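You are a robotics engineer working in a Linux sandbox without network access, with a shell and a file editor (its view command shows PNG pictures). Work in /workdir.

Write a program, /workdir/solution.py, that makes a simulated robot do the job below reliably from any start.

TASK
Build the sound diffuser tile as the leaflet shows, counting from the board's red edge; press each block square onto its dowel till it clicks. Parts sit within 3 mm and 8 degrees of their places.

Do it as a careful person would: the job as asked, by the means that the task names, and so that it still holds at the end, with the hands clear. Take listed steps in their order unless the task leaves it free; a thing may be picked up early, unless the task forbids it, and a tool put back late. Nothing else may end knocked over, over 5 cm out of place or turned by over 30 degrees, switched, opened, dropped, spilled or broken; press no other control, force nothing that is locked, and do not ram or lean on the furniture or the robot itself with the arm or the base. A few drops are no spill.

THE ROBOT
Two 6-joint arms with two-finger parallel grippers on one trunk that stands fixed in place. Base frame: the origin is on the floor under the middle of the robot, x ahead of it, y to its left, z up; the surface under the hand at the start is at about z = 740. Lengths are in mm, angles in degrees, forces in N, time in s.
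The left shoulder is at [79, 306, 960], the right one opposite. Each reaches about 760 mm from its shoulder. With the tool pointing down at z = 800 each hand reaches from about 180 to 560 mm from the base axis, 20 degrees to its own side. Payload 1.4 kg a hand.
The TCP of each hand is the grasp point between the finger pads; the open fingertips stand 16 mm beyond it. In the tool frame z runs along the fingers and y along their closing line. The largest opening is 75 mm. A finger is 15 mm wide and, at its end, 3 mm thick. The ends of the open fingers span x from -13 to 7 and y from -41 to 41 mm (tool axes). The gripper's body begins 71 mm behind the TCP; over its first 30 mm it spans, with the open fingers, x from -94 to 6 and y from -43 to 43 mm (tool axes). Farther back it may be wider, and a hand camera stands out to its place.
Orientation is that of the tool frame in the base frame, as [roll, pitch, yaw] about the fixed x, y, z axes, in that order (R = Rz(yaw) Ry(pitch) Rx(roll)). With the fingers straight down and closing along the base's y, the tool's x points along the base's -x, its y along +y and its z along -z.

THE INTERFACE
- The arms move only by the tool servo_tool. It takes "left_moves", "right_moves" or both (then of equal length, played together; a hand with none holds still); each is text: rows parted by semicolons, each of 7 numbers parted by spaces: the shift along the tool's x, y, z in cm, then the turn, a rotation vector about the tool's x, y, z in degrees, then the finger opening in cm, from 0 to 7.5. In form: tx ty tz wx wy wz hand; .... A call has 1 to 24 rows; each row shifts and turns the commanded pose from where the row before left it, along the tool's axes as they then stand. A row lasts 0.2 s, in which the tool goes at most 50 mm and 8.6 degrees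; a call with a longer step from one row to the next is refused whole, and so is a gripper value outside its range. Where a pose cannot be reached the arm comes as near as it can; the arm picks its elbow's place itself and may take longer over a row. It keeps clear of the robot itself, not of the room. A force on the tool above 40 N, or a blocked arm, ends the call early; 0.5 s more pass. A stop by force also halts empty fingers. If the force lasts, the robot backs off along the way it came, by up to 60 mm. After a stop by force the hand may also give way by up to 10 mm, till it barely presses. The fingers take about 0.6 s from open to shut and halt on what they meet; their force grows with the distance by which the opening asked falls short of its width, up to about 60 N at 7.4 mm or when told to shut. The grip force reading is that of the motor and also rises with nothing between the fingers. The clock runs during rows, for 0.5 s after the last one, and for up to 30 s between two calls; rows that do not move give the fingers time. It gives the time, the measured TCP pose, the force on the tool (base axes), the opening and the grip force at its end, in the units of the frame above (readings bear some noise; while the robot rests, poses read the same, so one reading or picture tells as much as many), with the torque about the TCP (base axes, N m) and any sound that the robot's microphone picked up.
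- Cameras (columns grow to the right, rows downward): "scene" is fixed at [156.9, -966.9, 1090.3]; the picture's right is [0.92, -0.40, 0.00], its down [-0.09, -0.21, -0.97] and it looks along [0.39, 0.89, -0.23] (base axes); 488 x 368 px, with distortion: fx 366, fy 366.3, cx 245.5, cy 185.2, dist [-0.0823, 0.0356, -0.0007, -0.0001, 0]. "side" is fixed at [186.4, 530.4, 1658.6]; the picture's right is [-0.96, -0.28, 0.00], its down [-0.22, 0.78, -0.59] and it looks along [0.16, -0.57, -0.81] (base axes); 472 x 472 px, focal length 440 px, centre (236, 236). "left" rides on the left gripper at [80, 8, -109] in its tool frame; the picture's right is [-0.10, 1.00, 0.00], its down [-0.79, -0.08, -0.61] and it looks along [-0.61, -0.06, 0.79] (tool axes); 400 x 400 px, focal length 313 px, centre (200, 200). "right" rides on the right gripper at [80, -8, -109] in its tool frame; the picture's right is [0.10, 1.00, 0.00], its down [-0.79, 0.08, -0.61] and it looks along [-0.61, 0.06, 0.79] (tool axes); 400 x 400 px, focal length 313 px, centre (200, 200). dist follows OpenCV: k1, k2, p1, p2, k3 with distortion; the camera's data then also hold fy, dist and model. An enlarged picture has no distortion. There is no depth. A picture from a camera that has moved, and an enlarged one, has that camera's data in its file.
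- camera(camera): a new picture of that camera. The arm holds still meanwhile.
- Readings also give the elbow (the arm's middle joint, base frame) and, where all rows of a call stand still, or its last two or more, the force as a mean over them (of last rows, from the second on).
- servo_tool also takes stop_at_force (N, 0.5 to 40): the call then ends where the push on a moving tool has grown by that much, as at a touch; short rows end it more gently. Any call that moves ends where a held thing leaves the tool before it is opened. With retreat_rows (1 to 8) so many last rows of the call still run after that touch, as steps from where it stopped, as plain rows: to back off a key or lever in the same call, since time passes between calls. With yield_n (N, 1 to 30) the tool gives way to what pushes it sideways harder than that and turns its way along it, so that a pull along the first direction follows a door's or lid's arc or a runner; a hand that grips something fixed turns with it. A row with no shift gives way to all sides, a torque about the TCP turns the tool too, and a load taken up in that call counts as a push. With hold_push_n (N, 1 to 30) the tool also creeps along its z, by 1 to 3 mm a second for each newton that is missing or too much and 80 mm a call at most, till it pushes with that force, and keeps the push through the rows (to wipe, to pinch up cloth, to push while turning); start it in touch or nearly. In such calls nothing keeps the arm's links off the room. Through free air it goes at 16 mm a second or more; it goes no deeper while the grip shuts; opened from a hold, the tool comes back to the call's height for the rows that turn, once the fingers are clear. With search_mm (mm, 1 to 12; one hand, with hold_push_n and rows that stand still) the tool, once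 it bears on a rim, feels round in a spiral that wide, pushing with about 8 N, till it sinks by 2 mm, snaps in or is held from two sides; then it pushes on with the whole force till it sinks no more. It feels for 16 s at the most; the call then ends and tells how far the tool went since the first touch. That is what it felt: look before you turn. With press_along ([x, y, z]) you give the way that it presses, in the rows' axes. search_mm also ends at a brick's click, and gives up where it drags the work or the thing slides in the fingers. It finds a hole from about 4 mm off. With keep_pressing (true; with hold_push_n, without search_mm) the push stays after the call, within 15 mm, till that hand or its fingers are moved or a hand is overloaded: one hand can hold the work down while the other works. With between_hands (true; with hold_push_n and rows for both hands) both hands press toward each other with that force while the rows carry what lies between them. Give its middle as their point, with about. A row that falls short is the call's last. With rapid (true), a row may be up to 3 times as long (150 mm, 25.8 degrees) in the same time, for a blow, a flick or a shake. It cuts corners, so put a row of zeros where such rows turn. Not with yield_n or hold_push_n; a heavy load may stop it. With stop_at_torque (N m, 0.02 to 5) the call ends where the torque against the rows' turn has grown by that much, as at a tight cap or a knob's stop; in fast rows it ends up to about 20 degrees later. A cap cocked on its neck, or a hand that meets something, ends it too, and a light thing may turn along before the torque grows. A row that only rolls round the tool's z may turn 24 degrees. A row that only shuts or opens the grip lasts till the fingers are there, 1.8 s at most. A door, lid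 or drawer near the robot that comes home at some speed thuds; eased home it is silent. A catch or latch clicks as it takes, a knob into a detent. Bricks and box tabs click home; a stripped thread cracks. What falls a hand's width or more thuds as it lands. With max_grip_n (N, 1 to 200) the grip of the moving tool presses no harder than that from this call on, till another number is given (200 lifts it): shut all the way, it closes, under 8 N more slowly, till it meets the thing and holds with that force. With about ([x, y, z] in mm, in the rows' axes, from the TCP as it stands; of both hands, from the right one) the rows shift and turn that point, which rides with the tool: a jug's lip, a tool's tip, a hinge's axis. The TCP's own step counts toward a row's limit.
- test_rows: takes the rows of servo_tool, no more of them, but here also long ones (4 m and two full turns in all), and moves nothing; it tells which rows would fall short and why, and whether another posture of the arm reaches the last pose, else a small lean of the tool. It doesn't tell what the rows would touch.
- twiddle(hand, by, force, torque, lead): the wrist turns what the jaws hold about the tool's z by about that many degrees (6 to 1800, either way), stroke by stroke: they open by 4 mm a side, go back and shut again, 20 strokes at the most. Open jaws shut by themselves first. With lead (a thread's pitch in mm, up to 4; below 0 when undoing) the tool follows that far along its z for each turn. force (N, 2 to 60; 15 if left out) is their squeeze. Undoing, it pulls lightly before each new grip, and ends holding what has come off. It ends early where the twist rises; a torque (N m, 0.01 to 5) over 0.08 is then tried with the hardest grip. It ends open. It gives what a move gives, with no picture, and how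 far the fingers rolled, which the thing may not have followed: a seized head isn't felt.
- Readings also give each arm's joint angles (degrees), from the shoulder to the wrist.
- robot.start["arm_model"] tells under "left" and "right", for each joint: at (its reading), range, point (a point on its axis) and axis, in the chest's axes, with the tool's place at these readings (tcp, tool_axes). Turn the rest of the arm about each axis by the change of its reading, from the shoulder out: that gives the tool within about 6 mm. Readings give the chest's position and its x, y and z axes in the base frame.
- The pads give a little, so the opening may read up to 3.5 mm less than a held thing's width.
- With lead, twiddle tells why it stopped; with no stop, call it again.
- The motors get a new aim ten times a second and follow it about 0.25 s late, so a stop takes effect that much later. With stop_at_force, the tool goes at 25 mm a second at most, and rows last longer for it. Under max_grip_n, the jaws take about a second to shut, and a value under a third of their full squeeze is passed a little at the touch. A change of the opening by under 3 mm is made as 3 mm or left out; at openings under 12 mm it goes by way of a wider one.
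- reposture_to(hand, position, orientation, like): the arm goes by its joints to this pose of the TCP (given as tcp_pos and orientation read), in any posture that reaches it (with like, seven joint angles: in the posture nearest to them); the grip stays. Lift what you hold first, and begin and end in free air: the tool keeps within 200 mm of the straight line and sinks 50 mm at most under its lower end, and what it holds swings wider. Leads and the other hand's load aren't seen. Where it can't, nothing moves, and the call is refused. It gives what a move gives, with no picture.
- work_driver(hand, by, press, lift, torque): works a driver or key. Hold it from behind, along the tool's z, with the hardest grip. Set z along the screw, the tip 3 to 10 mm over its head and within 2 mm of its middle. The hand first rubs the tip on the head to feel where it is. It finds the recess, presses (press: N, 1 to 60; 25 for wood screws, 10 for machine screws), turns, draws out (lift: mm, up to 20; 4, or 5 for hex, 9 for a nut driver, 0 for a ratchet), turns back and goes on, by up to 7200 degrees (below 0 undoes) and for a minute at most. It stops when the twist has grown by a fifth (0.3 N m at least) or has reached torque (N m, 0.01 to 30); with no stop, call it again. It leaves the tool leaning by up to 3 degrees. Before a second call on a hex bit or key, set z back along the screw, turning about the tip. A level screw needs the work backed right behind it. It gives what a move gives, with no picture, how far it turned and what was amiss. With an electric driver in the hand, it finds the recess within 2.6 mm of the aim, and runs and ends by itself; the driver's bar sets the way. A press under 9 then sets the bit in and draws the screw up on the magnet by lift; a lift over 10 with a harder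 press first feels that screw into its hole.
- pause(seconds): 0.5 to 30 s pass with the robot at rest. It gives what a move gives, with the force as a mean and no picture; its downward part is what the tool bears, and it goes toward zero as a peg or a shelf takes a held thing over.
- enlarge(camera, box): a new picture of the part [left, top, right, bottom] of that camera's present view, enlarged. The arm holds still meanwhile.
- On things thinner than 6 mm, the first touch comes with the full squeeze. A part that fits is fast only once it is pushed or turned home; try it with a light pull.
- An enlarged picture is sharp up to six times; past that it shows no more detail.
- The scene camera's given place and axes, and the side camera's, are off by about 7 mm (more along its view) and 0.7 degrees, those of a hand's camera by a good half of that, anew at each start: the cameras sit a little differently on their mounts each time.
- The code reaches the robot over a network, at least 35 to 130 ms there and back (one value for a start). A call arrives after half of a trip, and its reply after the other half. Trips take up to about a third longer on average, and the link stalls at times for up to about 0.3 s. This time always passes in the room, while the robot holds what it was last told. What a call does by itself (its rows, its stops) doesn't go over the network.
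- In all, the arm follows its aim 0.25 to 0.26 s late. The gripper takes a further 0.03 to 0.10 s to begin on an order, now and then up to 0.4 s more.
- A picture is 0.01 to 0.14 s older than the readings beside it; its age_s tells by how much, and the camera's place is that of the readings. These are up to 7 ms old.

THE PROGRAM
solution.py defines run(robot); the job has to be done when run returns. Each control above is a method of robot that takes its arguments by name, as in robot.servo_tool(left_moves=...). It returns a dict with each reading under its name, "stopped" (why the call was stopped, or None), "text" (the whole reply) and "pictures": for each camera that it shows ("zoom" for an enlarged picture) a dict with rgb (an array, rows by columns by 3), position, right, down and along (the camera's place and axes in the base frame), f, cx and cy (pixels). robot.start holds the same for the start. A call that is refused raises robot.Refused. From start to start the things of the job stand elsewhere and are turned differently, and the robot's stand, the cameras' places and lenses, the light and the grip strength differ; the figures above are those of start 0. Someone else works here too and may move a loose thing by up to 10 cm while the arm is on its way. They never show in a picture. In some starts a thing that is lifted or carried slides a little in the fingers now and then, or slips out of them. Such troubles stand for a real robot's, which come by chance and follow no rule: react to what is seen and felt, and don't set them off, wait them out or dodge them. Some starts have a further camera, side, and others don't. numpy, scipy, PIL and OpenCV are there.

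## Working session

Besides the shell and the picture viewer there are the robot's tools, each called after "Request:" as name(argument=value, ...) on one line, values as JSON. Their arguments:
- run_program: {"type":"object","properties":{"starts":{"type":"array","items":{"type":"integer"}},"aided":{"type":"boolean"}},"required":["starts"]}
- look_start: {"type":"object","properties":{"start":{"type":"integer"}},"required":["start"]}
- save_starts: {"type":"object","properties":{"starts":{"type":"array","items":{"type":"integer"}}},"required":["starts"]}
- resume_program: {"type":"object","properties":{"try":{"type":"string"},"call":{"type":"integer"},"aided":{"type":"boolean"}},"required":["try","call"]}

Start 0 reads:
clock: 0.0
left_tcp_pos: [300.2, 398.0, 958.5]
left_orientation: [179.4, -0.2, -179.9]
left_contact_force: [0.6, 0.3, -0.1]
left_ft_torque: [0.0, 0.0, 0.03]
left_grip_width: 75.0
left_gripper_force: 0.1
left_joint angles: [-18.7, 6.4, 0.0, 102.7, 70.9, 90.6, -18.6]
left_elbow: [107.0, 315.9, 1222.1]
right_tcp_pos: [206.4, -516.0, 1020.2]
right_orientation: [-179.2, -0.2, 180.0]
right_contact_force: [0.2, 0.4, -0.4]
right_ft_torque: [0.01, 0.0, 0.0]
right_grip_width: 75.0
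right_gripper_force: 0.1
right_joint angles: [-48.2, 3.6, 0.0, 91.7, 84.2, 90.7, -48.2]
right_elbow: [84.0, -326.9, 1223.2]
chest position: [-0.1, 0.0, 960.1]
chest axes: [[1.0, 0.0, 0.0], [0.0, 1.0, 0.0], [0.0, 0.0, 1.0]]
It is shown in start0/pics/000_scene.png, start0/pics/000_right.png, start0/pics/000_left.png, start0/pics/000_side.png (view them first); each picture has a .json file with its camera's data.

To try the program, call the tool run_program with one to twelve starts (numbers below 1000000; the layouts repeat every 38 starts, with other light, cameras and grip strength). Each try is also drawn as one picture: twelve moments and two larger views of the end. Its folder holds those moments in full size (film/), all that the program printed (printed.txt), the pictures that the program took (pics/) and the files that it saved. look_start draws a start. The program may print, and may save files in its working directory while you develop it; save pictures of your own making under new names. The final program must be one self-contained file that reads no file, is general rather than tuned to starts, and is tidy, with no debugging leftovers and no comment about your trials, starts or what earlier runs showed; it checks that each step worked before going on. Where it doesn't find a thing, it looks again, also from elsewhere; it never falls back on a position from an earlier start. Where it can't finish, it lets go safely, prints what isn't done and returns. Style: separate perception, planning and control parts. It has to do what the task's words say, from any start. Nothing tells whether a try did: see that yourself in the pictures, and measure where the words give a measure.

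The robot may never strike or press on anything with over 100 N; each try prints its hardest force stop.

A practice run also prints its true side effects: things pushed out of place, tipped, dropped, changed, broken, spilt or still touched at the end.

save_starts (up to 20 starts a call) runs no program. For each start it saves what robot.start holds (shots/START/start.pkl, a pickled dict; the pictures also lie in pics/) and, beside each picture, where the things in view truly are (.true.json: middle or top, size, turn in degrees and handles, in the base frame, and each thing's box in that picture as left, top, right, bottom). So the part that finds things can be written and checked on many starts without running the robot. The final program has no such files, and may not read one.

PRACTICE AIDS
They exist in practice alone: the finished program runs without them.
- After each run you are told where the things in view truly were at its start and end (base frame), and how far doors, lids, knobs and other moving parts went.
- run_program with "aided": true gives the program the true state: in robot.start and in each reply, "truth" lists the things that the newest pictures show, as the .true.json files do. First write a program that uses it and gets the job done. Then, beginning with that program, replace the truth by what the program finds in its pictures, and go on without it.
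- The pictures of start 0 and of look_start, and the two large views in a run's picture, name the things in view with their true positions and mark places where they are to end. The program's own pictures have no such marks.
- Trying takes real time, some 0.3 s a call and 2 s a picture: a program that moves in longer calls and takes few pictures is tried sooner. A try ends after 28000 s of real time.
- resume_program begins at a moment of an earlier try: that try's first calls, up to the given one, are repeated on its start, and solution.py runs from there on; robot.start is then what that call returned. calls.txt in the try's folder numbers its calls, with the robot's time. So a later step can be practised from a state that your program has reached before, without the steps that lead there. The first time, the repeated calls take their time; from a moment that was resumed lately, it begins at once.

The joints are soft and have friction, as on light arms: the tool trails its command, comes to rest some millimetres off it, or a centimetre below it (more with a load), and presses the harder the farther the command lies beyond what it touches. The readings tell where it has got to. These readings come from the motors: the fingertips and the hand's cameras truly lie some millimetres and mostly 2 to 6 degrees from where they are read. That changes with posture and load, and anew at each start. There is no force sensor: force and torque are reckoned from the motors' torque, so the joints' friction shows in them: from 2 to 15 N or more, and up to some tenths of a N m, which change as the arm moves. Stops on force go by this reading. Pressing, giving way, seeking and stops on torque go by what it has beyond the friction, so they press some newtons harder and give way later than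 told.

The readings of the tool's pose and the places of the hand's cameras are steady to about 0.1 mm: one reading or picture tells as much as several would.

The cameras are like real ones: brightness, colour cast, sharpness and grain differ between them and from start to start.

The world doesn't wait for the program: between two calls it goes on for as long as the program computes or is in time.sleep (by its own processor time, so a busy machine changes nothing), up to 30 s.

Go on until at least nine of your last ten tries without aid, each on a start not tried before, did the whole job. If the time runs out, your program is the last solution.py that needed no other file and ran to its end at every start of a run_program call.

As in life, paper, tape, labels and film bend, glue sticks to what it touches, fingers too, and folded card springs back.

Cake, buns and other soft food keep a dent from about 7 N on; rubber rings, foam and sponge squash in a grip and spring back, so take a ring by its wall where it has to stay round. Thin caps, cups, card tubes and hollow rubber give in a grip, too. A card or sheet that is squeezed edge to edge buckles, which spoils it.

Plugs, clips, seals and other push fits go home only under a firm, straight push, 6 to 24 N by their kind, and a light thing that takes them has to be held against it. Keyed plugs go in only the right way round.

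```bash
cd /workdir && ls -laR . | head -50 && cat start0/pics/*.json; nproc; free -g; python3 -V
```

```text
.:
total 16
drwxr-xr-x  4 agent agent 4096 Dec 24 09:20 .
drwxr-xr-x 22 root  root  4096 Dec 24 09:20 ..
drwxr-xr-x  2 agent agent 4096 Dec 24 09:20 pics
drwxr-xr-x  3 agent agent 4096 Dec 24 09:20 start0

./pics:
total 8
drwxr-xr-x 2 agent agent 4096 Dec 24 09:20 .
drwxr-xr-x 4 agent agent 4096 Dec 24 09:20 ..

./start0:
total 12
drwxr-xr-x 3 agent agent 4096 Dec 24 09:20 .
drwxr-xr-x 4 agent agent 4096 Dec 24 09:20 ..
drwxr-xr-x 2 agent agent 4096 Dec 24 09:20 pics

./start0/pics:
total 1032
drwxr-xr-x 2 agent agent   4096 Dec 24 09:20 .
drwxr-xr-x 3 agent agent   4096 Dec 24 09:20 ..
-rw-r--r-- 1 agent agent    194 Jan  1  1970 000_left.json
-rw-r--r-- 1 agent agent 190855 Jan  1  1970 000_left.png
-rw-r--r-- 1 agent agent    198 Jan  1  1970 000_right.json
-rw-r--r-- 1 agent agent 235208 Jan  1  1970 000_right.png
-rw-r--r-- 1 agent agent    276 Jan  1  1970 000_scene.json
-rw-r--r-- 1 agent agent 264441 Jan  1  1970 000_scene.png
-rw-r--r-- 1 agent agent    196 Jan  1  1970 000_side.json
-rw-r--r-- 1 agent agent 334767 Jan  1  1970 000_side.png
{"position": [220.5, 403.8, 1068.6], "right": [0.0969, 0.9953, 0.01], "down": [0.7897, -0.0831, 0.6078], "along": [0.6057, -0.0511, -0.794], "f": 312.6, "cx": 200.0, "cy": 200.0, "age_s": 0.118}{"position": [126.2, -522.3, 1129.7], "right": [-0.0955, 0.9953, -0.0146], "down": [0.7899, 0.0847, 0.6075], "along": [0.6058, 0.0464, -0.7943], "f": 312.6, "cx": 200.0, "cy": 200.0, "age_s": 0.135}{"position": [156.9, -966.9, 1090.3], "right": [0.915, -0.4035, 0.0], "down": [-0.0945, -0.2144, -0.9722], "along": [0.3923, 0.8895, -0.2343], "f": 366.0, "cx": 245.5, "cy": 185.2, "fy": 366.3, "dist": [-0.0823, 0.0356, -0.0007, -0.0001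, 0], "model": "radial", "age_s": 0.127}{"position": [186.4, 530.4, 1658.6], "right": [-0.9605, -0.2781, 0.0], "down": [-0.2247, 0.7761, -0.5892], "along": [0.1639, -0.5659, -0.808], "f": 439.9, "cx": 236.0, "cy": 236.0, "age_s": 0.114}2
               total        used        free      shared  buff/cache   available
Mem:               3           0           3           0           0           3
Swap:              0           0           0
Python 3.13.15
```

View /workdir/start0/pics/000_scene.png

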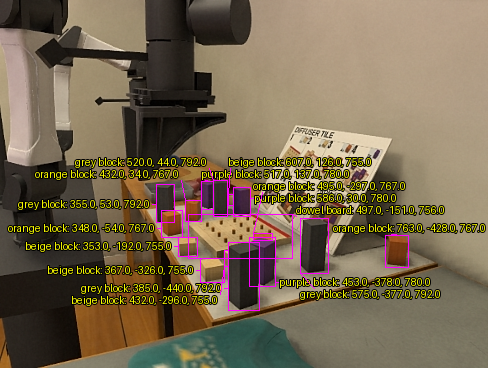

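View /workdir/start0/pics/000_right.png

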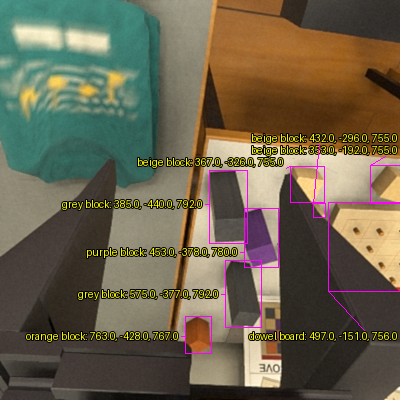

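View /workdir/start0/pics/000_left.png

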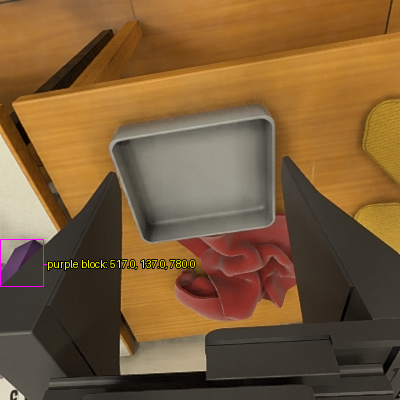

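View /workdir/start0/pics/000_side.png

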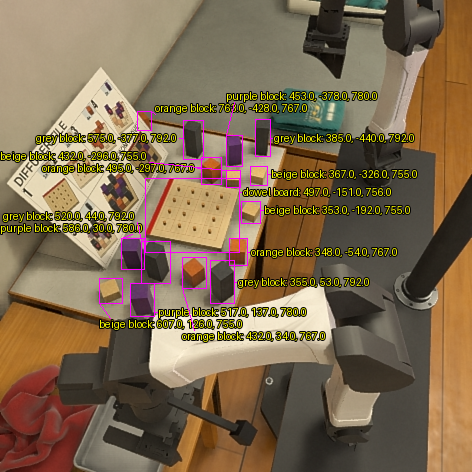

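Request:
save_starts(starts=[0,1,2,3,4,5,6,7,8,9,10,11,12,13,14,15,16,17,18,19])

```text
shots/0: start.pkl, pics/000_scene.true.json, pics/000_right.true.json, pics/000_left.true.json, pics/000_side.true.json
shots/1: start.pkl, pics/000_scene.true.json, pics/000_right.true.json, pics/000_left.true.json, pics/000_side.true.json
shots/2: start.pkl, pics/000_scene.true.json, pics/000_right.true.json, pics/000_left.true.json, pics/000_side.true.json
shots/3: start.pkl, pics/000_scene.true.json, pics/000_right.true.json, pics/000_left.true.json, pics/000_side.true.json
shots/4: start.pkl, pics/000_scene.true.json, pics/000_right.true.json, pics/000_left.true.json, pics/000_side.true.json
shots/5: start.pkl, pics/000_scene.true.json, pics/000_right.true.json, pics/000_left.true.json, pics/000_side.true.json
shots/6: start.pkl, pics/000_scene.true.json, pics/000_right.true.json, pics/000_left.true.json, pics/000_side.true.json
shots/7: start.pkl, pics/000_scene.true.json, pics/000_right.true.json, pics/000_left.true.json, pics/000_side.true.json
shots/8: start.pkl, pics/000_scene.true.json, pics/000_right.true.json, pics/000_left.true.json, pics/000_side.true.json
shots/9: start.pkl, pics/000_scene.true.json, pics/000_right.true.json, pics/000_left.true.json, pics/000_side.true.json
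shots/10: start.pkl, pics/000_scene.true.json, pics/000_right.true.json, pics/000_left.true.json, pics/000_side.true.json
shots/11: start.pkl, pics/000_scene.true.json, pics/000_right.true.json, pics/000_left.true.json, pics/000_side.true.json
shots/12: start.pkl, pics/000_scene.true.json, pics/000_right.true.json, pics/000_left.true.json, pics/000_side.true.json
shots/13: start.pkl, pics/000_scene.true.json, pics/000_right.true.json, pics/000_left.true.json, pics/000_side.true.json
shots/14: start.pkl, pics/000_scene.true.json, pics/000_right.true.json, pics/000_left.true.json, pics/000_side.true.json
shots/15: start.pkl, pics/000_scene.true.json, pics/000_right.true.json, pics/000_left.true.json, pics/000_side.true.json
shots/16: start.pkl, pics/000_scene.true.json, pics/000_right.true.json, pics/000_left.true.json, pics/000_side.true.json
shots/17: start.pkl, pics/000_scene.true.json, pics/000_right.true.json, pics/000_left.true.json, pics/000_side.true.json
shots/18: start.pkl, pics/000_scene.true.json, pics/000_right.true.json, pics/000_left.true.json, pics/000_side.true.json
shots/19: start.pkl, pics/000_scene.true.json, pics/000_right.true.json, pics/000_left.true.json, pics/000_side.true.json
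```

Request:
look_start(start=1)

```text
clock: 0.0
left_tcp_pos: [272.5, 25.1, 961.7]
left_orientation: [-179.9, 0.3, 179.8]
left_contact_force: [0.3, -0.1, -1.3]
left_ft_torque: [-0.02, 0.02, 0.03]
left_grip_width: 75.0
left_gripper_force: 0.1
left_joint angles: [47.0, 22.8, 0.0, 81.2, 75.7, 90.2, 46.8]
left_elbow: [142.9, 209.9, 1203.1]
right_tcp_pos: [302.2, -253.6, 984.0]
right_orientation: [179.7, -0.1, -180.0]
right_contact_force: [0.4, 0.7, -0.1]
right_ft_torque: [0.0, -0.01, -0.02]
right_grip_width: 75.0
right_gripper_force: 0.0
right_joint angles: [9.1, 3.9, 0.0, 99.7, 76.5, 89.7, 9.1]
right_elbow: [96.9, -293.8, 1222.9]
chest position: [-0.0, -0.1, 959.8]
chest axes: [[1.0, 0.0, 0.0], [0.0, 1.0, 0.0], [0.0, 0.0, 1.0]]
pictures: runs/002_start1/pics/000_scene.png, runs/002_start1/pics/000_right.png, runs/002_start1/pics/000_left.png, runs/002_start1/pics/000_side.png
```

Request:
save_starts(starts=[20,21,22,23,24,25,26,27,28,29,30,31,32,33,34,35,36,37])

```text
shots/20: start.pkl, pics/000_scene.true.json, pics/000_right.true.json, pics/000_left.true.json, pics/000_side.true.json
shots/21: start.pkl, pics/000_scene.true.json, pics/000_right.true.json, pics/000_left.true.json, pics/000_side.true.json
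shots/22: start.pkl, pics/000_scene.true.json, pics/000_right.true.json, pics/000_left.true.json, pics/000_side.true.json
shots/23: start.pkl, pics/000_scene.true.json, pics/000_right.true.json, pics/000_left.true.json, pics/000_side.true.json
shots/24: start.pkl, pics/000_scene.true.json, pics/000_right.true.json, pics/000_left.true.json, pics/000_side.true.json
shots/25: start.pkl, pics/000_scene.true.json, pics/000_right.true.json, pics/000_left.true.json, pics/000_side.true.json
shots/26: start.pkl, pics/000_scene.true.json, pics/000_right.true.json, pics/000_left.true.json, pics/000_side.true.json
shots/27: start.pkl, pics/000_scene.true.json, pics/000_right.true.json, pics/000_left.true.json, pics/000_side.true.json
shots/28: start.pkl, pics/000_scene.true.json, pics/000_right.true.json, pics/000_left.true.json, pics/000_side.true.json
shots/29: start.pkl, pics/000_scene.true.json, pics/000_right.true.json, pics/000_left.true.json, pics/000_side.true.json
shots/30: start.pkl, pics/000_scene.true.json, pics/000_right.true.json, pics/000_left.true.json, pics/000_side.true.json
shots/31: start.pkl, pics/000_scene.true.json, pics/000_right.true.json, pics/000_left.true.json, pics/000_side.true.json
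shots/32: start.pkl, pics/000_scene.true.json, pics/000_right.true.json, pics/000_left.true.json, pics/000_side.true.json
shots/33: start.pkl, pics/000_scene.true.json, pics/000_right.true.json, pics/000_left.true.json, pics/000_side.true.json
shots/34: start.pkl, pics/000_scene.true.json, pics/000_right.true.json, pics/000_left.true.json, pics/000_side.true.json
shots/35: start.pkl, pics/000_scene.true.json, pics/000_right.true.json, pics/000_left.true.json, pics/000_side.true.json
shots/36: start.pkl, pics/000_scene.true.json, pics/000_right.true.json, pics/000_left.true.json, pics/000_side.true.json
shots/37: start.pkl, pics/000_scene.true.json, pics/000_right.true.json, pics/000_left.true.json, pics/000_side.true.json
```

```bash
cd /workdir && ls shots/0 shots/0/pics && cat shots/0/pics/000_side.true.json && python3 -c "
import pickle
d=pickle.load(open('shots/0/start.pkl','rb'))
for k,v in d.items():
    if k!='pictures': print(k,v)
for k,v in d['pictures'].items(): print(k,{a:(b if a!='rgb' else b.shape) for a,b in v.items()})
"; pip list 2>/dev/null
```

```text
shots/0:
pics
start.pkl

shots/0/pics:
000_left.json
000_left.png
000_left.true.json
000_right.json
000_right.png
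000_right.true.json
000_scene.json
000_scene.png
000_scene.true.json
000_side.json
000_side.png
000_side.true.json
{"time_s": 0.0, "things": [{"name": "dowel board", "centre": [497.0, -151.0, 756.0], "size": [200.0, 200.0, 32.0], "yaw": -87.0, "tilt": 0, "foot_top_z": [740.0, 772.0], "box": [145, 178, 239, 252]}, {"name": "purple block", "centre": [517.0, 137.0, 780.0], "size": [38.0, 38.0, 80.0], "yaw": 21.0, "tilt": 0, "foot_top_z": [740.0, 820.0], "box": [130, 283, 154, 316]}, {"name": "beige block", "centre": [607.0, 126.0, 755.0], "size": [38.0, 38.0, 30.0], "yaw": -48.0, "tilt": 0, "foot_top_z": [740.0, 770.0], "box": [99, 278, 122, 303]}, {"name": "grey block", "centre": [385.0, -440.0, 792.0], "size": [38.0, 38.0, 105.0], "yaw": 100.0, "tilt": 0, "foot_top_z": [740.0, 845.0], "box": [255, 119, 270, 156]}, {"name": "orange block", "centre": [763.0, -428.0, 767.0], "size": [38.0, 38.0, 55.0], "yaw": -39.0, "tilt": 0, "foot_top_z": [740.0, 795.0], "box": [137, 111, 151, 130]}, {"name": "beige block", "centre": [367.0, -326.0, 755.0], "size": [38.0, 38.0, 30.0], "yaw": -92.0, "tilt": 0, "foot_top_z": [740.0, 770.0], "box": [250, 166, 267, 185]}, {"name": "grey block", "centre": [355.0, 53.0, 792.0], "size": [38.0, 38.0, 105.0], "yaw": 56.0, "tilt": 0, "foot_top_z": [740.0, 845.0], "box": [210, 260, 234, 303]}, {"name": "orange block", "centre": [348.0, -54.0, 767.0], "size": [38.0, 38.0, 55.0], "yaw": 100.0, "tilt": 0, "foot_top_z": [740.0, 795.0], "box": [229, 238, 247, 265]}, {"name": "purple block", "centre": [453.0, -378.0, 780.0], "size": [38.0, 38.0, 80.0], "yaw": -151.0, "tilt": 0, "foot_top_z": [740.0, 820.0], "box": [226, 135, 242, 166]}, {"name": "orange block", "centre": [432.0, 34.0, 767.0], "size": [38.0, 38.0, 55.0], "yaw": -122.0, "tilt": 0, "foot_top_z":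 [740.0, 795.0], "box": [182, 257, 206, 288]}, {"name": "purple block", "centre": [586.0, 30.0, 780.0], "size": [38.0, 38.0, 80.0], "yaw": 105.0, "tilt": 0, "foot_top_z": [740.0, 820.0], "box": [121, 238, 144, 269]}, {"name": "beige block", "centre": [353.0, -192.0, 755.0], "size": [38.0, 38.0, 30.0], "yaw": 79.0, "tilt": 0, "foot_top_z": [740.0, 770.0], "box": [241, 201, 260, 223]}, {"name": "grey block", "centre": [575.0, -377.0, 792.0], "size": [38.0, 38.0, 105.0], "yaw": -7.0, "tilt": 0, "foot_top_z": [740.0, 845.0], "box": [183, 120, 203, 159]}, {"name": "orange block", "centre": [495.0, -297.0, 767.0], "size": [38.0, 38.0, 55.0], "yaw": -114.0, "tilt": 0, "foot_top_z": [740.0, 795.0], "box": [201, 157, 221, 184]}, {"name": "beige block", "centre": [432.0, -296.0, 755.0], "size": [38.0, 38.0, 30.0], "yaw": 102.0, "tilt": 0, "foot_top_z": [740.0, 770.0], "box": [226, 170, 240, 187]}, {"name": "grey block", "centre": [520.0, 44.0, 792.0], "size": [38.0, 38.0, 105.0], "yaw": 172.0, "tilt": 0, "foot_top_z": [740.0, 845.0], "box": [141, 241, 170, 283]}]}stopped None
text clock: 0.0
left_tcp_pos: [300.2, 398.0, 958.5]
left_orientation: [179.4, -0.2, -179.9]
left_contact_force: [0.6, 0.3, -0.1]
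left_ft_torque: [0.0, 0.0, 0.03]
left_grip_width: 75.0
left_gripper_force: 0.1
left_joint angles: [-18.7, 6.4, 0.0, 102.7, 70.9, 90.6, -18.6]
left_elbow: [107.0, 315.9, 1222.1]
right_tcp_pos: [206.4, -516.0, 1020.2]
right_orientation: [-179.2, -0.2, 180.0]
right_contact_force: [0.2, 0.4, -0.4]
right_ft_torque: [0.01, 0.0, 0.0]
right_grip_width: 75.0
right_gripper_force: 0.1
right_joint angles: [-48.2, 3.6, 0.0, 91.7, 84.2, 90.7, -48.2]
right_elbow: [84.0, -326.9, 1223.2]
chest position: [-0.1, 0.0, 960.1]
chest axes: [[1.0, 0.0, 0.0], [0.0, 1.0, 0.0], [0.0, 0.0, 1.0]]
clock 0.0
left_tcp_pos [300.2, 398.0, 958.5]
left_orientation [179.4, -0.2, -179.9]
left_contact_force [0.6, 0.3, -0.1]
left_ft_torque [0.0, 0.0, 0.03]
left_grip_width 75.0
left_gripper_force 0.1
left_joint angles [-18.7, 6.4, 0.0, 102.7, 70.9, 90.6, -18.6]
left_elbow [107.0, 315.9, 1222.1]
right_tcp_pos [206.4, -516.0, 1020.2]
right_orientation [-179.2, -0.2, 180.0]
right_contact_force [0.2, 0.4, -0.4]
right_ft_torque [0.01, 0.0, 0.0]
right_grip_width 75.0
right_gripper_force 0.1
right_joint angles [-48.2, 3.6, 0.0, 91.7, 84.2, 90.7, -48.2]
right_elbow [84.0, -326.9, 1223.2]
chest position [-0.1, 0.0, 960.1]
chest axes [[1.0, 0.0, 0.0], [0.0, 1.0, 0.0], [0.0, 0.0, 1.0]]
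arm_model {'left': {'at': [-18.69, 6.39, 0.0, 102.73, 70.86, 90.64, -18.57], 'range': [[-148.0, 173.0], [-88.0, 118.0], [0.0, 0.0], [2.0, 175.0], [-88.0, 88.0], [2.0, 178.0], [-118.0, 118.0]], 'point': [[60.0, 300.0, -40.9], [79.0, 306.4, 0.0], [79.0, 306.4, 0.0], [106.8, 315.8, 262.4], [344.7, 396.3, 238.8], [382.1, 409.0, 164.8], [344.6, 396.7, 129.5]], 'axis': [[0.0, 0.0, -1.0], [-0.3204, 0.9473, 0.0], [0.0, 0.0, 0.0], [-0.3204, 0.9473, 0.0], [-0.3204, 0.9473, 0.0], [0.9473, 0.3204, 0.0004], [0.0032, -0.0107, 0.9999]], 'slides': [False, False, False, False, False, False, False], 'tcp': [300.2, 398.0, -1.3], 'tool_axes': [[-1.0, -0.002, 0.0032], [-0.002, 0.9999, 0.0107], [-0.0032, 0.0107, -0.9999]]}, 'right': {'at': [-48.2, 3.6, 0.0, 91.73, 84.17, 90.71, -48.16], 'range': [[-148.0, 173.0], [-88.0, 118.0], [0.0, 0.0], [2.0, 175.0], [-88.0, 88.0], [2.0, 178.0], [-118.0, 118.0]], 'point': [[60.0, -300.0, -40.9], [73.3, -314.9, 0.0], [73.3, -314.9, 0.0], [84.4, -327.3, 263.5], [250.7, -513.3, 300.4], [277.4, -543.2, 226.8], [251.0, -514.3, 191.2]], 'axis': [[0.0, 0.0, 1.0], [0.7455, 0.6665, 0.0], [0.0, 0.0, 0.0], [0.7455, 0.6665, 0.0], [0.7455, 0.6665, 0.0], [-0.6664, 0.7455, -0.0087], [-0.0035, -0.0147, -0.9999]], 'slides': [False, False, False, False, False, False, False], 'tcp': [206.5, -516.2, 60.3], 'tool_axes': [[-1.0, 0.0008, 0.0035], [0.0007, 0.9999, -0.0147], [-0.0035, -0.0147, -0.9999]]}}
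scene {'position': array([ 156.9, -966.9, 1090.3]), 'right': array([ 0.915 , -0.4035,  0.    ]), 'down': array([-0.0945, -0.2144, -0.9722]), 'along': array([ 0.3923,  0.8895, -0.2343]), 'f': 366.0, 'cx': 245.5, 'cy': 185.2, 'fy': 366.3, 'dist': array([-0.0823,  0.0356, -0.0007, -0.0001,  0.    ]), 'model': 'radial', 'age_s': 0.127, 'rgb': (368, 488, 3)}
right {'position': array([ 126.2, -522.3, 1129.7]), 'right': array([-0.0955,  0.9953, -0.0146]), 'down': array([0.7899, 0.0847, 0.6075]), 'along': array([ 0.6058,  0.0464, -0.7943]), 'f': 312.6, 'cx': 200.0, 'cy': 200.0, 'age_s': 0.135, 'rgb': (400, 400, 3)}
left {'position': array([ 220.5,  403.8, 1068.6]), 'right': array([0.0969, 0.9953, 0.01  ]), 'down': array([ 0.7897, -0.0831,  0.6078]), 'along': array([ 0.6057, -0.0511, -0.794 ]), 'f': 312.6, 'cx': 200.0, 'cy': 200.0, 'age_s': 0.118, 'rgb': (400, 400, 3)}
side {'position': array([ 186.4,  530.4, 1658.6]), 'right': array([-0.9605, -0.2781,  0.    ]), 'down': array([-0.2247,  0.7761, -0.5892]), 'along': array([ 0.1639, -0.5659, -0.808 ]), 'f': 439.9, 'cx': 236.0, 'cy': 236.0, 'age_s': 0.114, 'rgb': (472, 472, 3)}
```

```bash
cd /workdir && mkdir -p dev view && cat > dev/summ.py <<'E'
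import pickle,json,glob,numpy as np
from PIL import Image, ImageDraw
def things(s):
    T={}
    for f in glob.glob(f'shots/{s}/pics/*.true.json'):
        for t in json.load(open(f))['things']:
            T[(t['name'],tuple(t.get('centre',t.get('top',[0]))))]=t
    return list(T.values())
if __name__=='__main__':
  for s in range(38):
    d=pickle.load(open(f'shots/{s}/start.pkl','rb'))
    T=things(s)
    from collections import Counter
    b=[t for t in T if 'block' not in t['name']]
    print(s,list(d['pictures']),[(t['name'],t['centre'],t['size'],t['yaw']) for t in b],dict(Counter((t['name'][:-6],)+tuple(t['size']) for t in T if 'block' in t['name'])))
E
python3 dev/summ.py
```

```text
0 ['scene', 'right', 'left', 'side'] [('dowel board', [497.0, -151.0, 756.0], [200.0, 200.0, 32.0], -87.0)] {('purple', 38.0, 38.0, 80.0): 3, ('beige', 38.0, 38.0, 30.0): 4, ('grey', 38.0, 38.0, 105.0): 4, ('orange', 38.0, 38.0, 55.0): 4}
1 ['scene', 'right', 'left', 'side'] [('dowel board', [372.0, -85.0, 756.0], [200.0, 200.0, 32.0], -89.0)] {('purple', 38.0, 38.0, 80.0): 3, ('beige', 38.0, 38.0, 30.0): 4, ('grey', 38.0, 38.0, 105.0): 4, ('orange', 38.0, 38.0, 55.0): 4}
2 ['scene', 'right', 'left', 'side'] [('dowel board', [415.0, -40.0, 756.0], [200.0, 200.0, 32.0], -90.0)] {('purple', 38.0, 38.0, 80.0): 3, ('beige', 38.0, 38.0, 30.0): 4, ('grey', 38.0, 38.0, 105.0): 4, ('orange', 38.0, 38.0, 55.0): 4}
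3 ['scene', 'right', 'left', 'side'] [('dowel board', [393.0, -93.0, 756.0], [200.0, 200.0, 32.0], -85.0)] {('purple', 38.0, 38.0, 80.0): 3, ('beige', 38.0, 38.0, 30.0): 4, ('grey', 38.0, 38.0, 105.0): 4, ('orange', 38.0, 38.0, 55.0): 4}
4 ['scene', 'right', 'left', 'side'] [('dowel board', [465.0, -140.0, 756.0], [200.0, 200.0, 32.0], -90.0)] {('purple', 38.0, 38.0, 80.0): 3, ('beige', 38.0, 38.0, 30.0): 4, ('grey', 38.0, 38.0, 105.0): 4, ('orange', 38.0, 38.0, 55.0): 4}
5 ['scene', 'right', 'left', 'side'] [('dowel board', [415.0, -90.0, 756.0], [200.0, 200.0, 32.0], -90.0)] {('purple', 38.0, 38.0, 80.0): 3, ('beige', 38.0, 38.0, 30.0): 4, ('grey', 38.0, 38.0, 105.0): 4, ('orange', 38.0, 38.0, 55.0): 4}
6 ['scene', 'right', 'left', 'side'] [('dowel board', [415.0, -40.0, 756.0], [200.0, 200.0, 32.0], -90.0)] {('purple', 38.0, 38.0, 80.0): 3, ('beige', 38.0, 38.0, 30.0): 4, ('grey', 38.0, 38.0, 105.0): 4, ('orange', 38.0, 38.0, 55.0): 4}
7 ['scene', 'right', 'left', 'side'] [('dowel board', [473.0, 67.0, 756.0], [200.0, 200.0, 32.0], -93.0)] {('purple', 38.0, 38.0, 80.0): 3, ('beige', 38.0, 38.0, 30.0): 4, ('grey', 38.0, 38.0, 105.0): 4, ('orange', 38.0, 38.0, 55.0): 4}
8 ['scene', 'right', 'left', 'side'] [('dowel board', [472.0, -113.0, 756.0], [200.0, 200.0, 32.0], -86.0)] {('purple', 38.0, 38.0, 80.0): 3, ('beige', 38.0, 38.0, 30.0): 4, ('grey', 38.0, 38.0, 105.0): 4, ('orange', 38.0, 38.0, 55.0): 4}
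9 ['scene', 'right', 'left', 'side'] [('dowel board', [510.0, -122.0, 756.0], [200.0, 200.0, 32.0], -88.0)] {('purple', 38.0, 38.0, 80.0): 3, ('beige', 38.0, 38.0, 30.0): 4, ('grey', 38.0, 38.0, 105.0): 4, ('orange', 38.0, 38.0, 55.0): 4}
10 ['scene', 'right', 'left', 'side'] [('dowel board', [465.0, -40.0, 756.0], [200.0, 200.0, 32.0], -90.0)] {('purple', 38.0, 38.0, 80.0): 3, ('beige', 38.0, 38.0, 30.0): 4, ('grey', 38.0, 38.0, 105.0): 4, ('orange', 38.0, 38.0, 55.0): 4}
11 ['scene', 'right', 'left', 'side'] [('dowel board', [458.0, -140.0, 756.0], [200.0, 200.0, 32.0], 78.0)] {('purple', 38.0, 38.0, 80.0): 3, ('beige', 38.0, 38.0, 30.0): 4, ('grey', 38.0, 38.0, 105.0): 4, ('orange', 38.0, 38.0, 55.0): 4}
12 ['scene', 'right', 'left', 'side'] [('dowel board', [465.0, -40.0, 756.0], [200.0, 200.0, 32.0], -90.0)] {('purple', 38.0, 38.0, 80.0): 3, ('beige', 38.0, 38.0, 30.0): 4, ('grey', 38.0, 38.0, 105.0): 4, ('orange', 38.0, 38.0, 55.0): 4}
13 ['scene', 'right', 'left', 'side'] [('dowel board', [404.0, -48.0, 756.0], [200.0, 200.0, 32.0], -94.0)] {('purple', 38.0, 38.0, 80.0): 3, ('beige', 38.0, 38.0, 30.0): 4, ('grey', 38.0, 38.0, 105.0): 4, ('orange', 38.0, 38.0, 55.0): 4}
14 ['scene', 'right', 'left', 'side'] [('dowel board', [471.0, -123.0, 756.0], [200.0, 200.0, 32.0], -94.0)] {('purple', 38.0, 38.0, 80.0): 3, ('beige', 38.0, 38.0, 30.0): 4, ('grey', 38.0, 38.0, 105.0): 4, ('orange', 38.0, 38.0, 55.0): 4}
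15 ['scene', 'right', 'left', 'side'] [('dowel board', [465.0, -140.0, 756.0], [200.0, 200.0, 32.0], -90.0)] {('purple', 38.0, 38.0, 80.0): 3, ('beige', 38.0, 38.0, 30.0): 4, ('grey', 38.0, 38.0, 105.0): 4, ('orange', 38.0, 38.0, 55.0): 4}
16 ['scene', 'right', 'left', 'side'] [('dowel board', [365.0, -24.0, 756.0], [200.0, 200.0, 32.0], -91.0)] {('purple', 38.0, 38.0, 80.0): 3, ('beige', 38.0, 38.0, 30.0): 4, ('grey', 38.0, 38.0, 105.0): 4, ('orange', 38.0, 38.0, 55.0): 4}
17 ['scene', 'right', 'left', 'side'] [('dowel board', [468.0, 11.0, 756.0], [200.0, 200.0, 32.0], -88.0)] {('purple', 38.0, 38.0, 80.0): 3, ('beige', 38.0, 38.0, 30.0): 4, ('grey', 38.0, 38.0, 105.0): 4, ('orange', 38.0, 38.0, 55.0): 4}
18 ['scene', 'right', 'left', 'side'] [('dowel board', [465.0, -140.0, 756.0], [200.0, 200.0, 32.0], -90.0)] {('purple', 38.0, 38.0, 80.0): 3, ('beige', 38.0, 38.0, 30.0): 4, ('grey', 38.0, 38.0, 105.0): 4, ('orange', 38.0, 38.0, 55.0): 4}
19 ['scene', 'right', 'left', 'side'] [('dowel board', [515.0, -120.0, 756.0], [200.0, 200.0, 32.0], -82.0)] {('purple', 38.0, 38.0, 80.0): 3, ('beige', 38.0, 38.0, 30.0): 4, ('grey', 38.0, 38.0, 105.0): 4, ('orange', 38.0, 38.0, 55.0): 4}
20 ['scene', 'right', 'left', 'side'] [('dowel board', [521.0, -152.0, 756.0], [200.0, 200.0, 32.0], -90.0)] {('purple', 38.0, 38.0, 80.0): 3, ('beige', 38.0, 38.0, 30.0): 4, ('grey', 38.0, 38.0, 105.0): 4, ('orange', 38.0, 38.0, 55.0): 4}
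21 ['scene', 'right', 'left', 'side'] [('dowel board', [465.0, -40.0, 756.0], [200.0, 200.0, 32.0], -90.0)] {('purple', 38.0, 38.0, 80.0): 3, ('beige', 38.0, 38.0, 30.0): 4, ('grey', 38.0, 38.0, 105.0): 4, ('orange', 38.0, 38.0, 55.0): 4}
22 ['scene', 'right', 'left', 'side'] [('dowel board', [518.0, -135.0, 756.0], [200.0, 200.0, 32.0], -91.0)] {('purple', 38.0, 38.0, 80.0): 3, ('beige', 38.0, 38.0, 30.0): 4, ('grey', 38.0, 38.0, 105.0): 4, ('orange', 38.0, 38.0, 55.0): 4}
23 ['scene', 'right', 'left', 'side'] [('dowel board', [524.0, -5.0, 756.0], [200.0, 200.0, 32.0], -86.0)] {('purple', 38.0, 38.0, 80.0): 3, ('beige', 38.0, 38.0, 30.0): 4, ('grey', 38.0, 38.0, 105.0): 4, ('orange', 38.0, 38.0, 55.0): 4}
24 ['scene', 'right', 'left', 'side'] [('dowel board', [416.0, -138.0, 756.0], [200.0, 200.0, 32.0], -91.0)] {('purple', 38.0, 38.0, 80.0): 3, ('beige', 38.0, 38.0, 30.0): 4, ('grey', 38.0, 38.0, 105.0): 4, ('orange', 38.0, 38.0, 55.0): 4}
25 ['scene', 'right', 'left', 'side'] [('dowel board', [521.0, 52.0, 756.0], [200.0, 200.0, 32.0], -91.0)] {('purple', 38.0, 38.0, 80.0): 3, ('beige', 38.0, 38.0, 30.0): 4, ('grey', 38.0, 38.0, 105.0): 4, ('orange', 38.0, 38.0, 55.0): 4}
26 ['scene', 'right', 'left', 'side'] [('dowel board', [468.0, 42.0, 756.0], [200.0, 200.0, 32.0], -91.0)] {('purple', 38.0, 38.0, 80.0): 3, ('beige', 38.0, 38.0, 30.0): 4, ('grey', 38.0, 38.0, 105.0): 4, ('orange', 38.0, 38.0, 55.0): 4}
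27 ['scene', 'right', 'left', 'side'] [('dowel board', [406.0, -30.0, 756.0], [200.0, 200.0, 32.0], -91.0)] {('purple', 38.0, 38.0, 80.0): 3, ('beige', 38.0, 38.0, 30.0): 4, ('grey', 38.0, 38.0, 105.0): 4, ('orange', 38.0, 38.0, 55.0): 4}
28 ['scene', 'right', 'left', 'side'] [('dowel board', [469.0, -60.0, 756.0], [200.0, 200.0, 32.0], -84.0)] {('purple', 38.0, 38.0, 80.0): 3, ('beige', 38.0, 38.0, 30.0): 4, ('grey', 38.0, 38.0, 105.0): 4, ('orange', 38.0, 38.0, 55.0): 4}
29 ['scene', 'right', 'left', 'side'] [('dowel board', [420.0, -64.0, 756.0], [200.0, 200.0, 32.0], -85.0)] {('purple', 38.0, 38.0, 80.0): 3, ('beige', 38.0, 38.0, 30.0): 4, ('grey', 38.0, 38.0, 105.0): 4, ('orange', 38.0, 38.0, 55.0): 4}
30 ['scene', 'right', 'left', 'side'] [('dowel board', [447.0, 51.0, 756.0], [200.0, 200.0, 32.0], -89.0)] {('purple', 38.0, 38.0, 80.0): 3, ('beige', 38.0, 38.0, 30.0): 4, ('grey', 38.0, 38.0, 105.0): 4, ('orange', 38.0, 38.0, 55.0): 4}
31 ['scene', 'right', 'left', 'side'] [('dowel board', [415.0, -40.0, 756.0], [200.0, 200.0, 32.0], -90.0)] {('purple', 38.0, 38.0, 80.0): 3, ('beige', 38.0, 38.0, 30.0): 4, ('grey', 38.0, 38.0, 105.0): 4, ('orange', 38.0, 38.0, 55.0): 4}
32 ['scene', 'right', 'left', 'side'] [('dowel board', [456.0, -85.0, 756.0], [200.0, 200.0, 32.0], -95.0)] {('purple', 38.0, 38.0, 80.0): 3, ('beige', 38.0, 38.0, 30.0): 4, ('grey', 38.0, 38.0, 105.0): 4, ('orange', 38.0, 38.0, 55.0): 4}
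33 ['scene', 'right', 'left', 'side'] [('dowel board', [470.0, -119.0, 756.0], [200.0, 200.0, 32.0], -88.0)] {('purple', 38.0, 38.0, 80.0): 3, ('beige', 38.0, 38.0, 30.0): 4, ('grey', 38.0, 38.0, 105.0): 4, ('orange', 38.0, 38.0, 55.0): 4}
34 ['scene', 'right', 'left', 'side'] [('dowel board', [415.0, -40.0, 756.0], [200.0, 200.0, 32.0], -90.0)] {('purple', 38.0, 38.0, 80.0): 3, ('beige', 38.0, 38.0, 30.0): 4, ('grey', 38.0, 38.0, 105.0): 4, ('orange', 38.0, 38.0, 55.0): 4}
35 ['scene', 'right', 'left', 'side'] [('dowel board', [376.0, -43.0, 756.0], [200.0, 200.0, 32.0], -88.0)] {('purple', 38.0, 38.0, 80.0): 3, ('beige', 38.0, 38.0, 30.0): 4, ('grey', 38.0, 38.0, 105.0): 4, ('orange', 38.0, 38.0, 55.0): 4}
36 ['scene', 'right', 'left', 'side'] [('dowel board', [481.0, 7.0, 756.0], [200.0, 200.0, 32.0], -91.0)] {('purple', 38.0, 38.0, 80.0): 3, ('beige', 38.0, 38.0, 30.0): 4, ('grey', 38.0, 38.0, 105.0): 4, ('orange', 38.0, 38.0, 55.0): 4}
37 ['scene', 'right', 'left', 'side'] [('dowel board', [515.0, -40.0, 756.0], [200.0, 200.0, 32.0], -90.0)] {('purple', 38.0, 38.0, 80.0): 3, ('beige', 38.0, 38.0, 30.0): 4, ('grey', 38.0, 38.0, 105.0): 4, ('orange', 38.0, 38.0, 55.0): 4}
```

```bash
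cd /workdir && cat > dev/mont.py <<'E'
import pickle,sys
from PIL import Image, ImageDraw
for cam in ['scene','side']:
  for k in range(0,36,12):
    M=Image.new('RGB',(4*488,3*472))
    for i in range(12):
        d=pickle.load(open(f'shots/{k+i}/start.pkl','rb'))
        if cam in d['pictures']:
            im=Image.fromarray(d['pictures'][cam]['rgb']); ImageDraw.Draw(im).text((3,3),str(k+i),fill='yellow')
            M.paste(im,(i%4*488,i//4*472))
    M.save(f'view/m_{cam}_{k}.png')
E
python3 dev/mont.py
```

```text
(no output)
```

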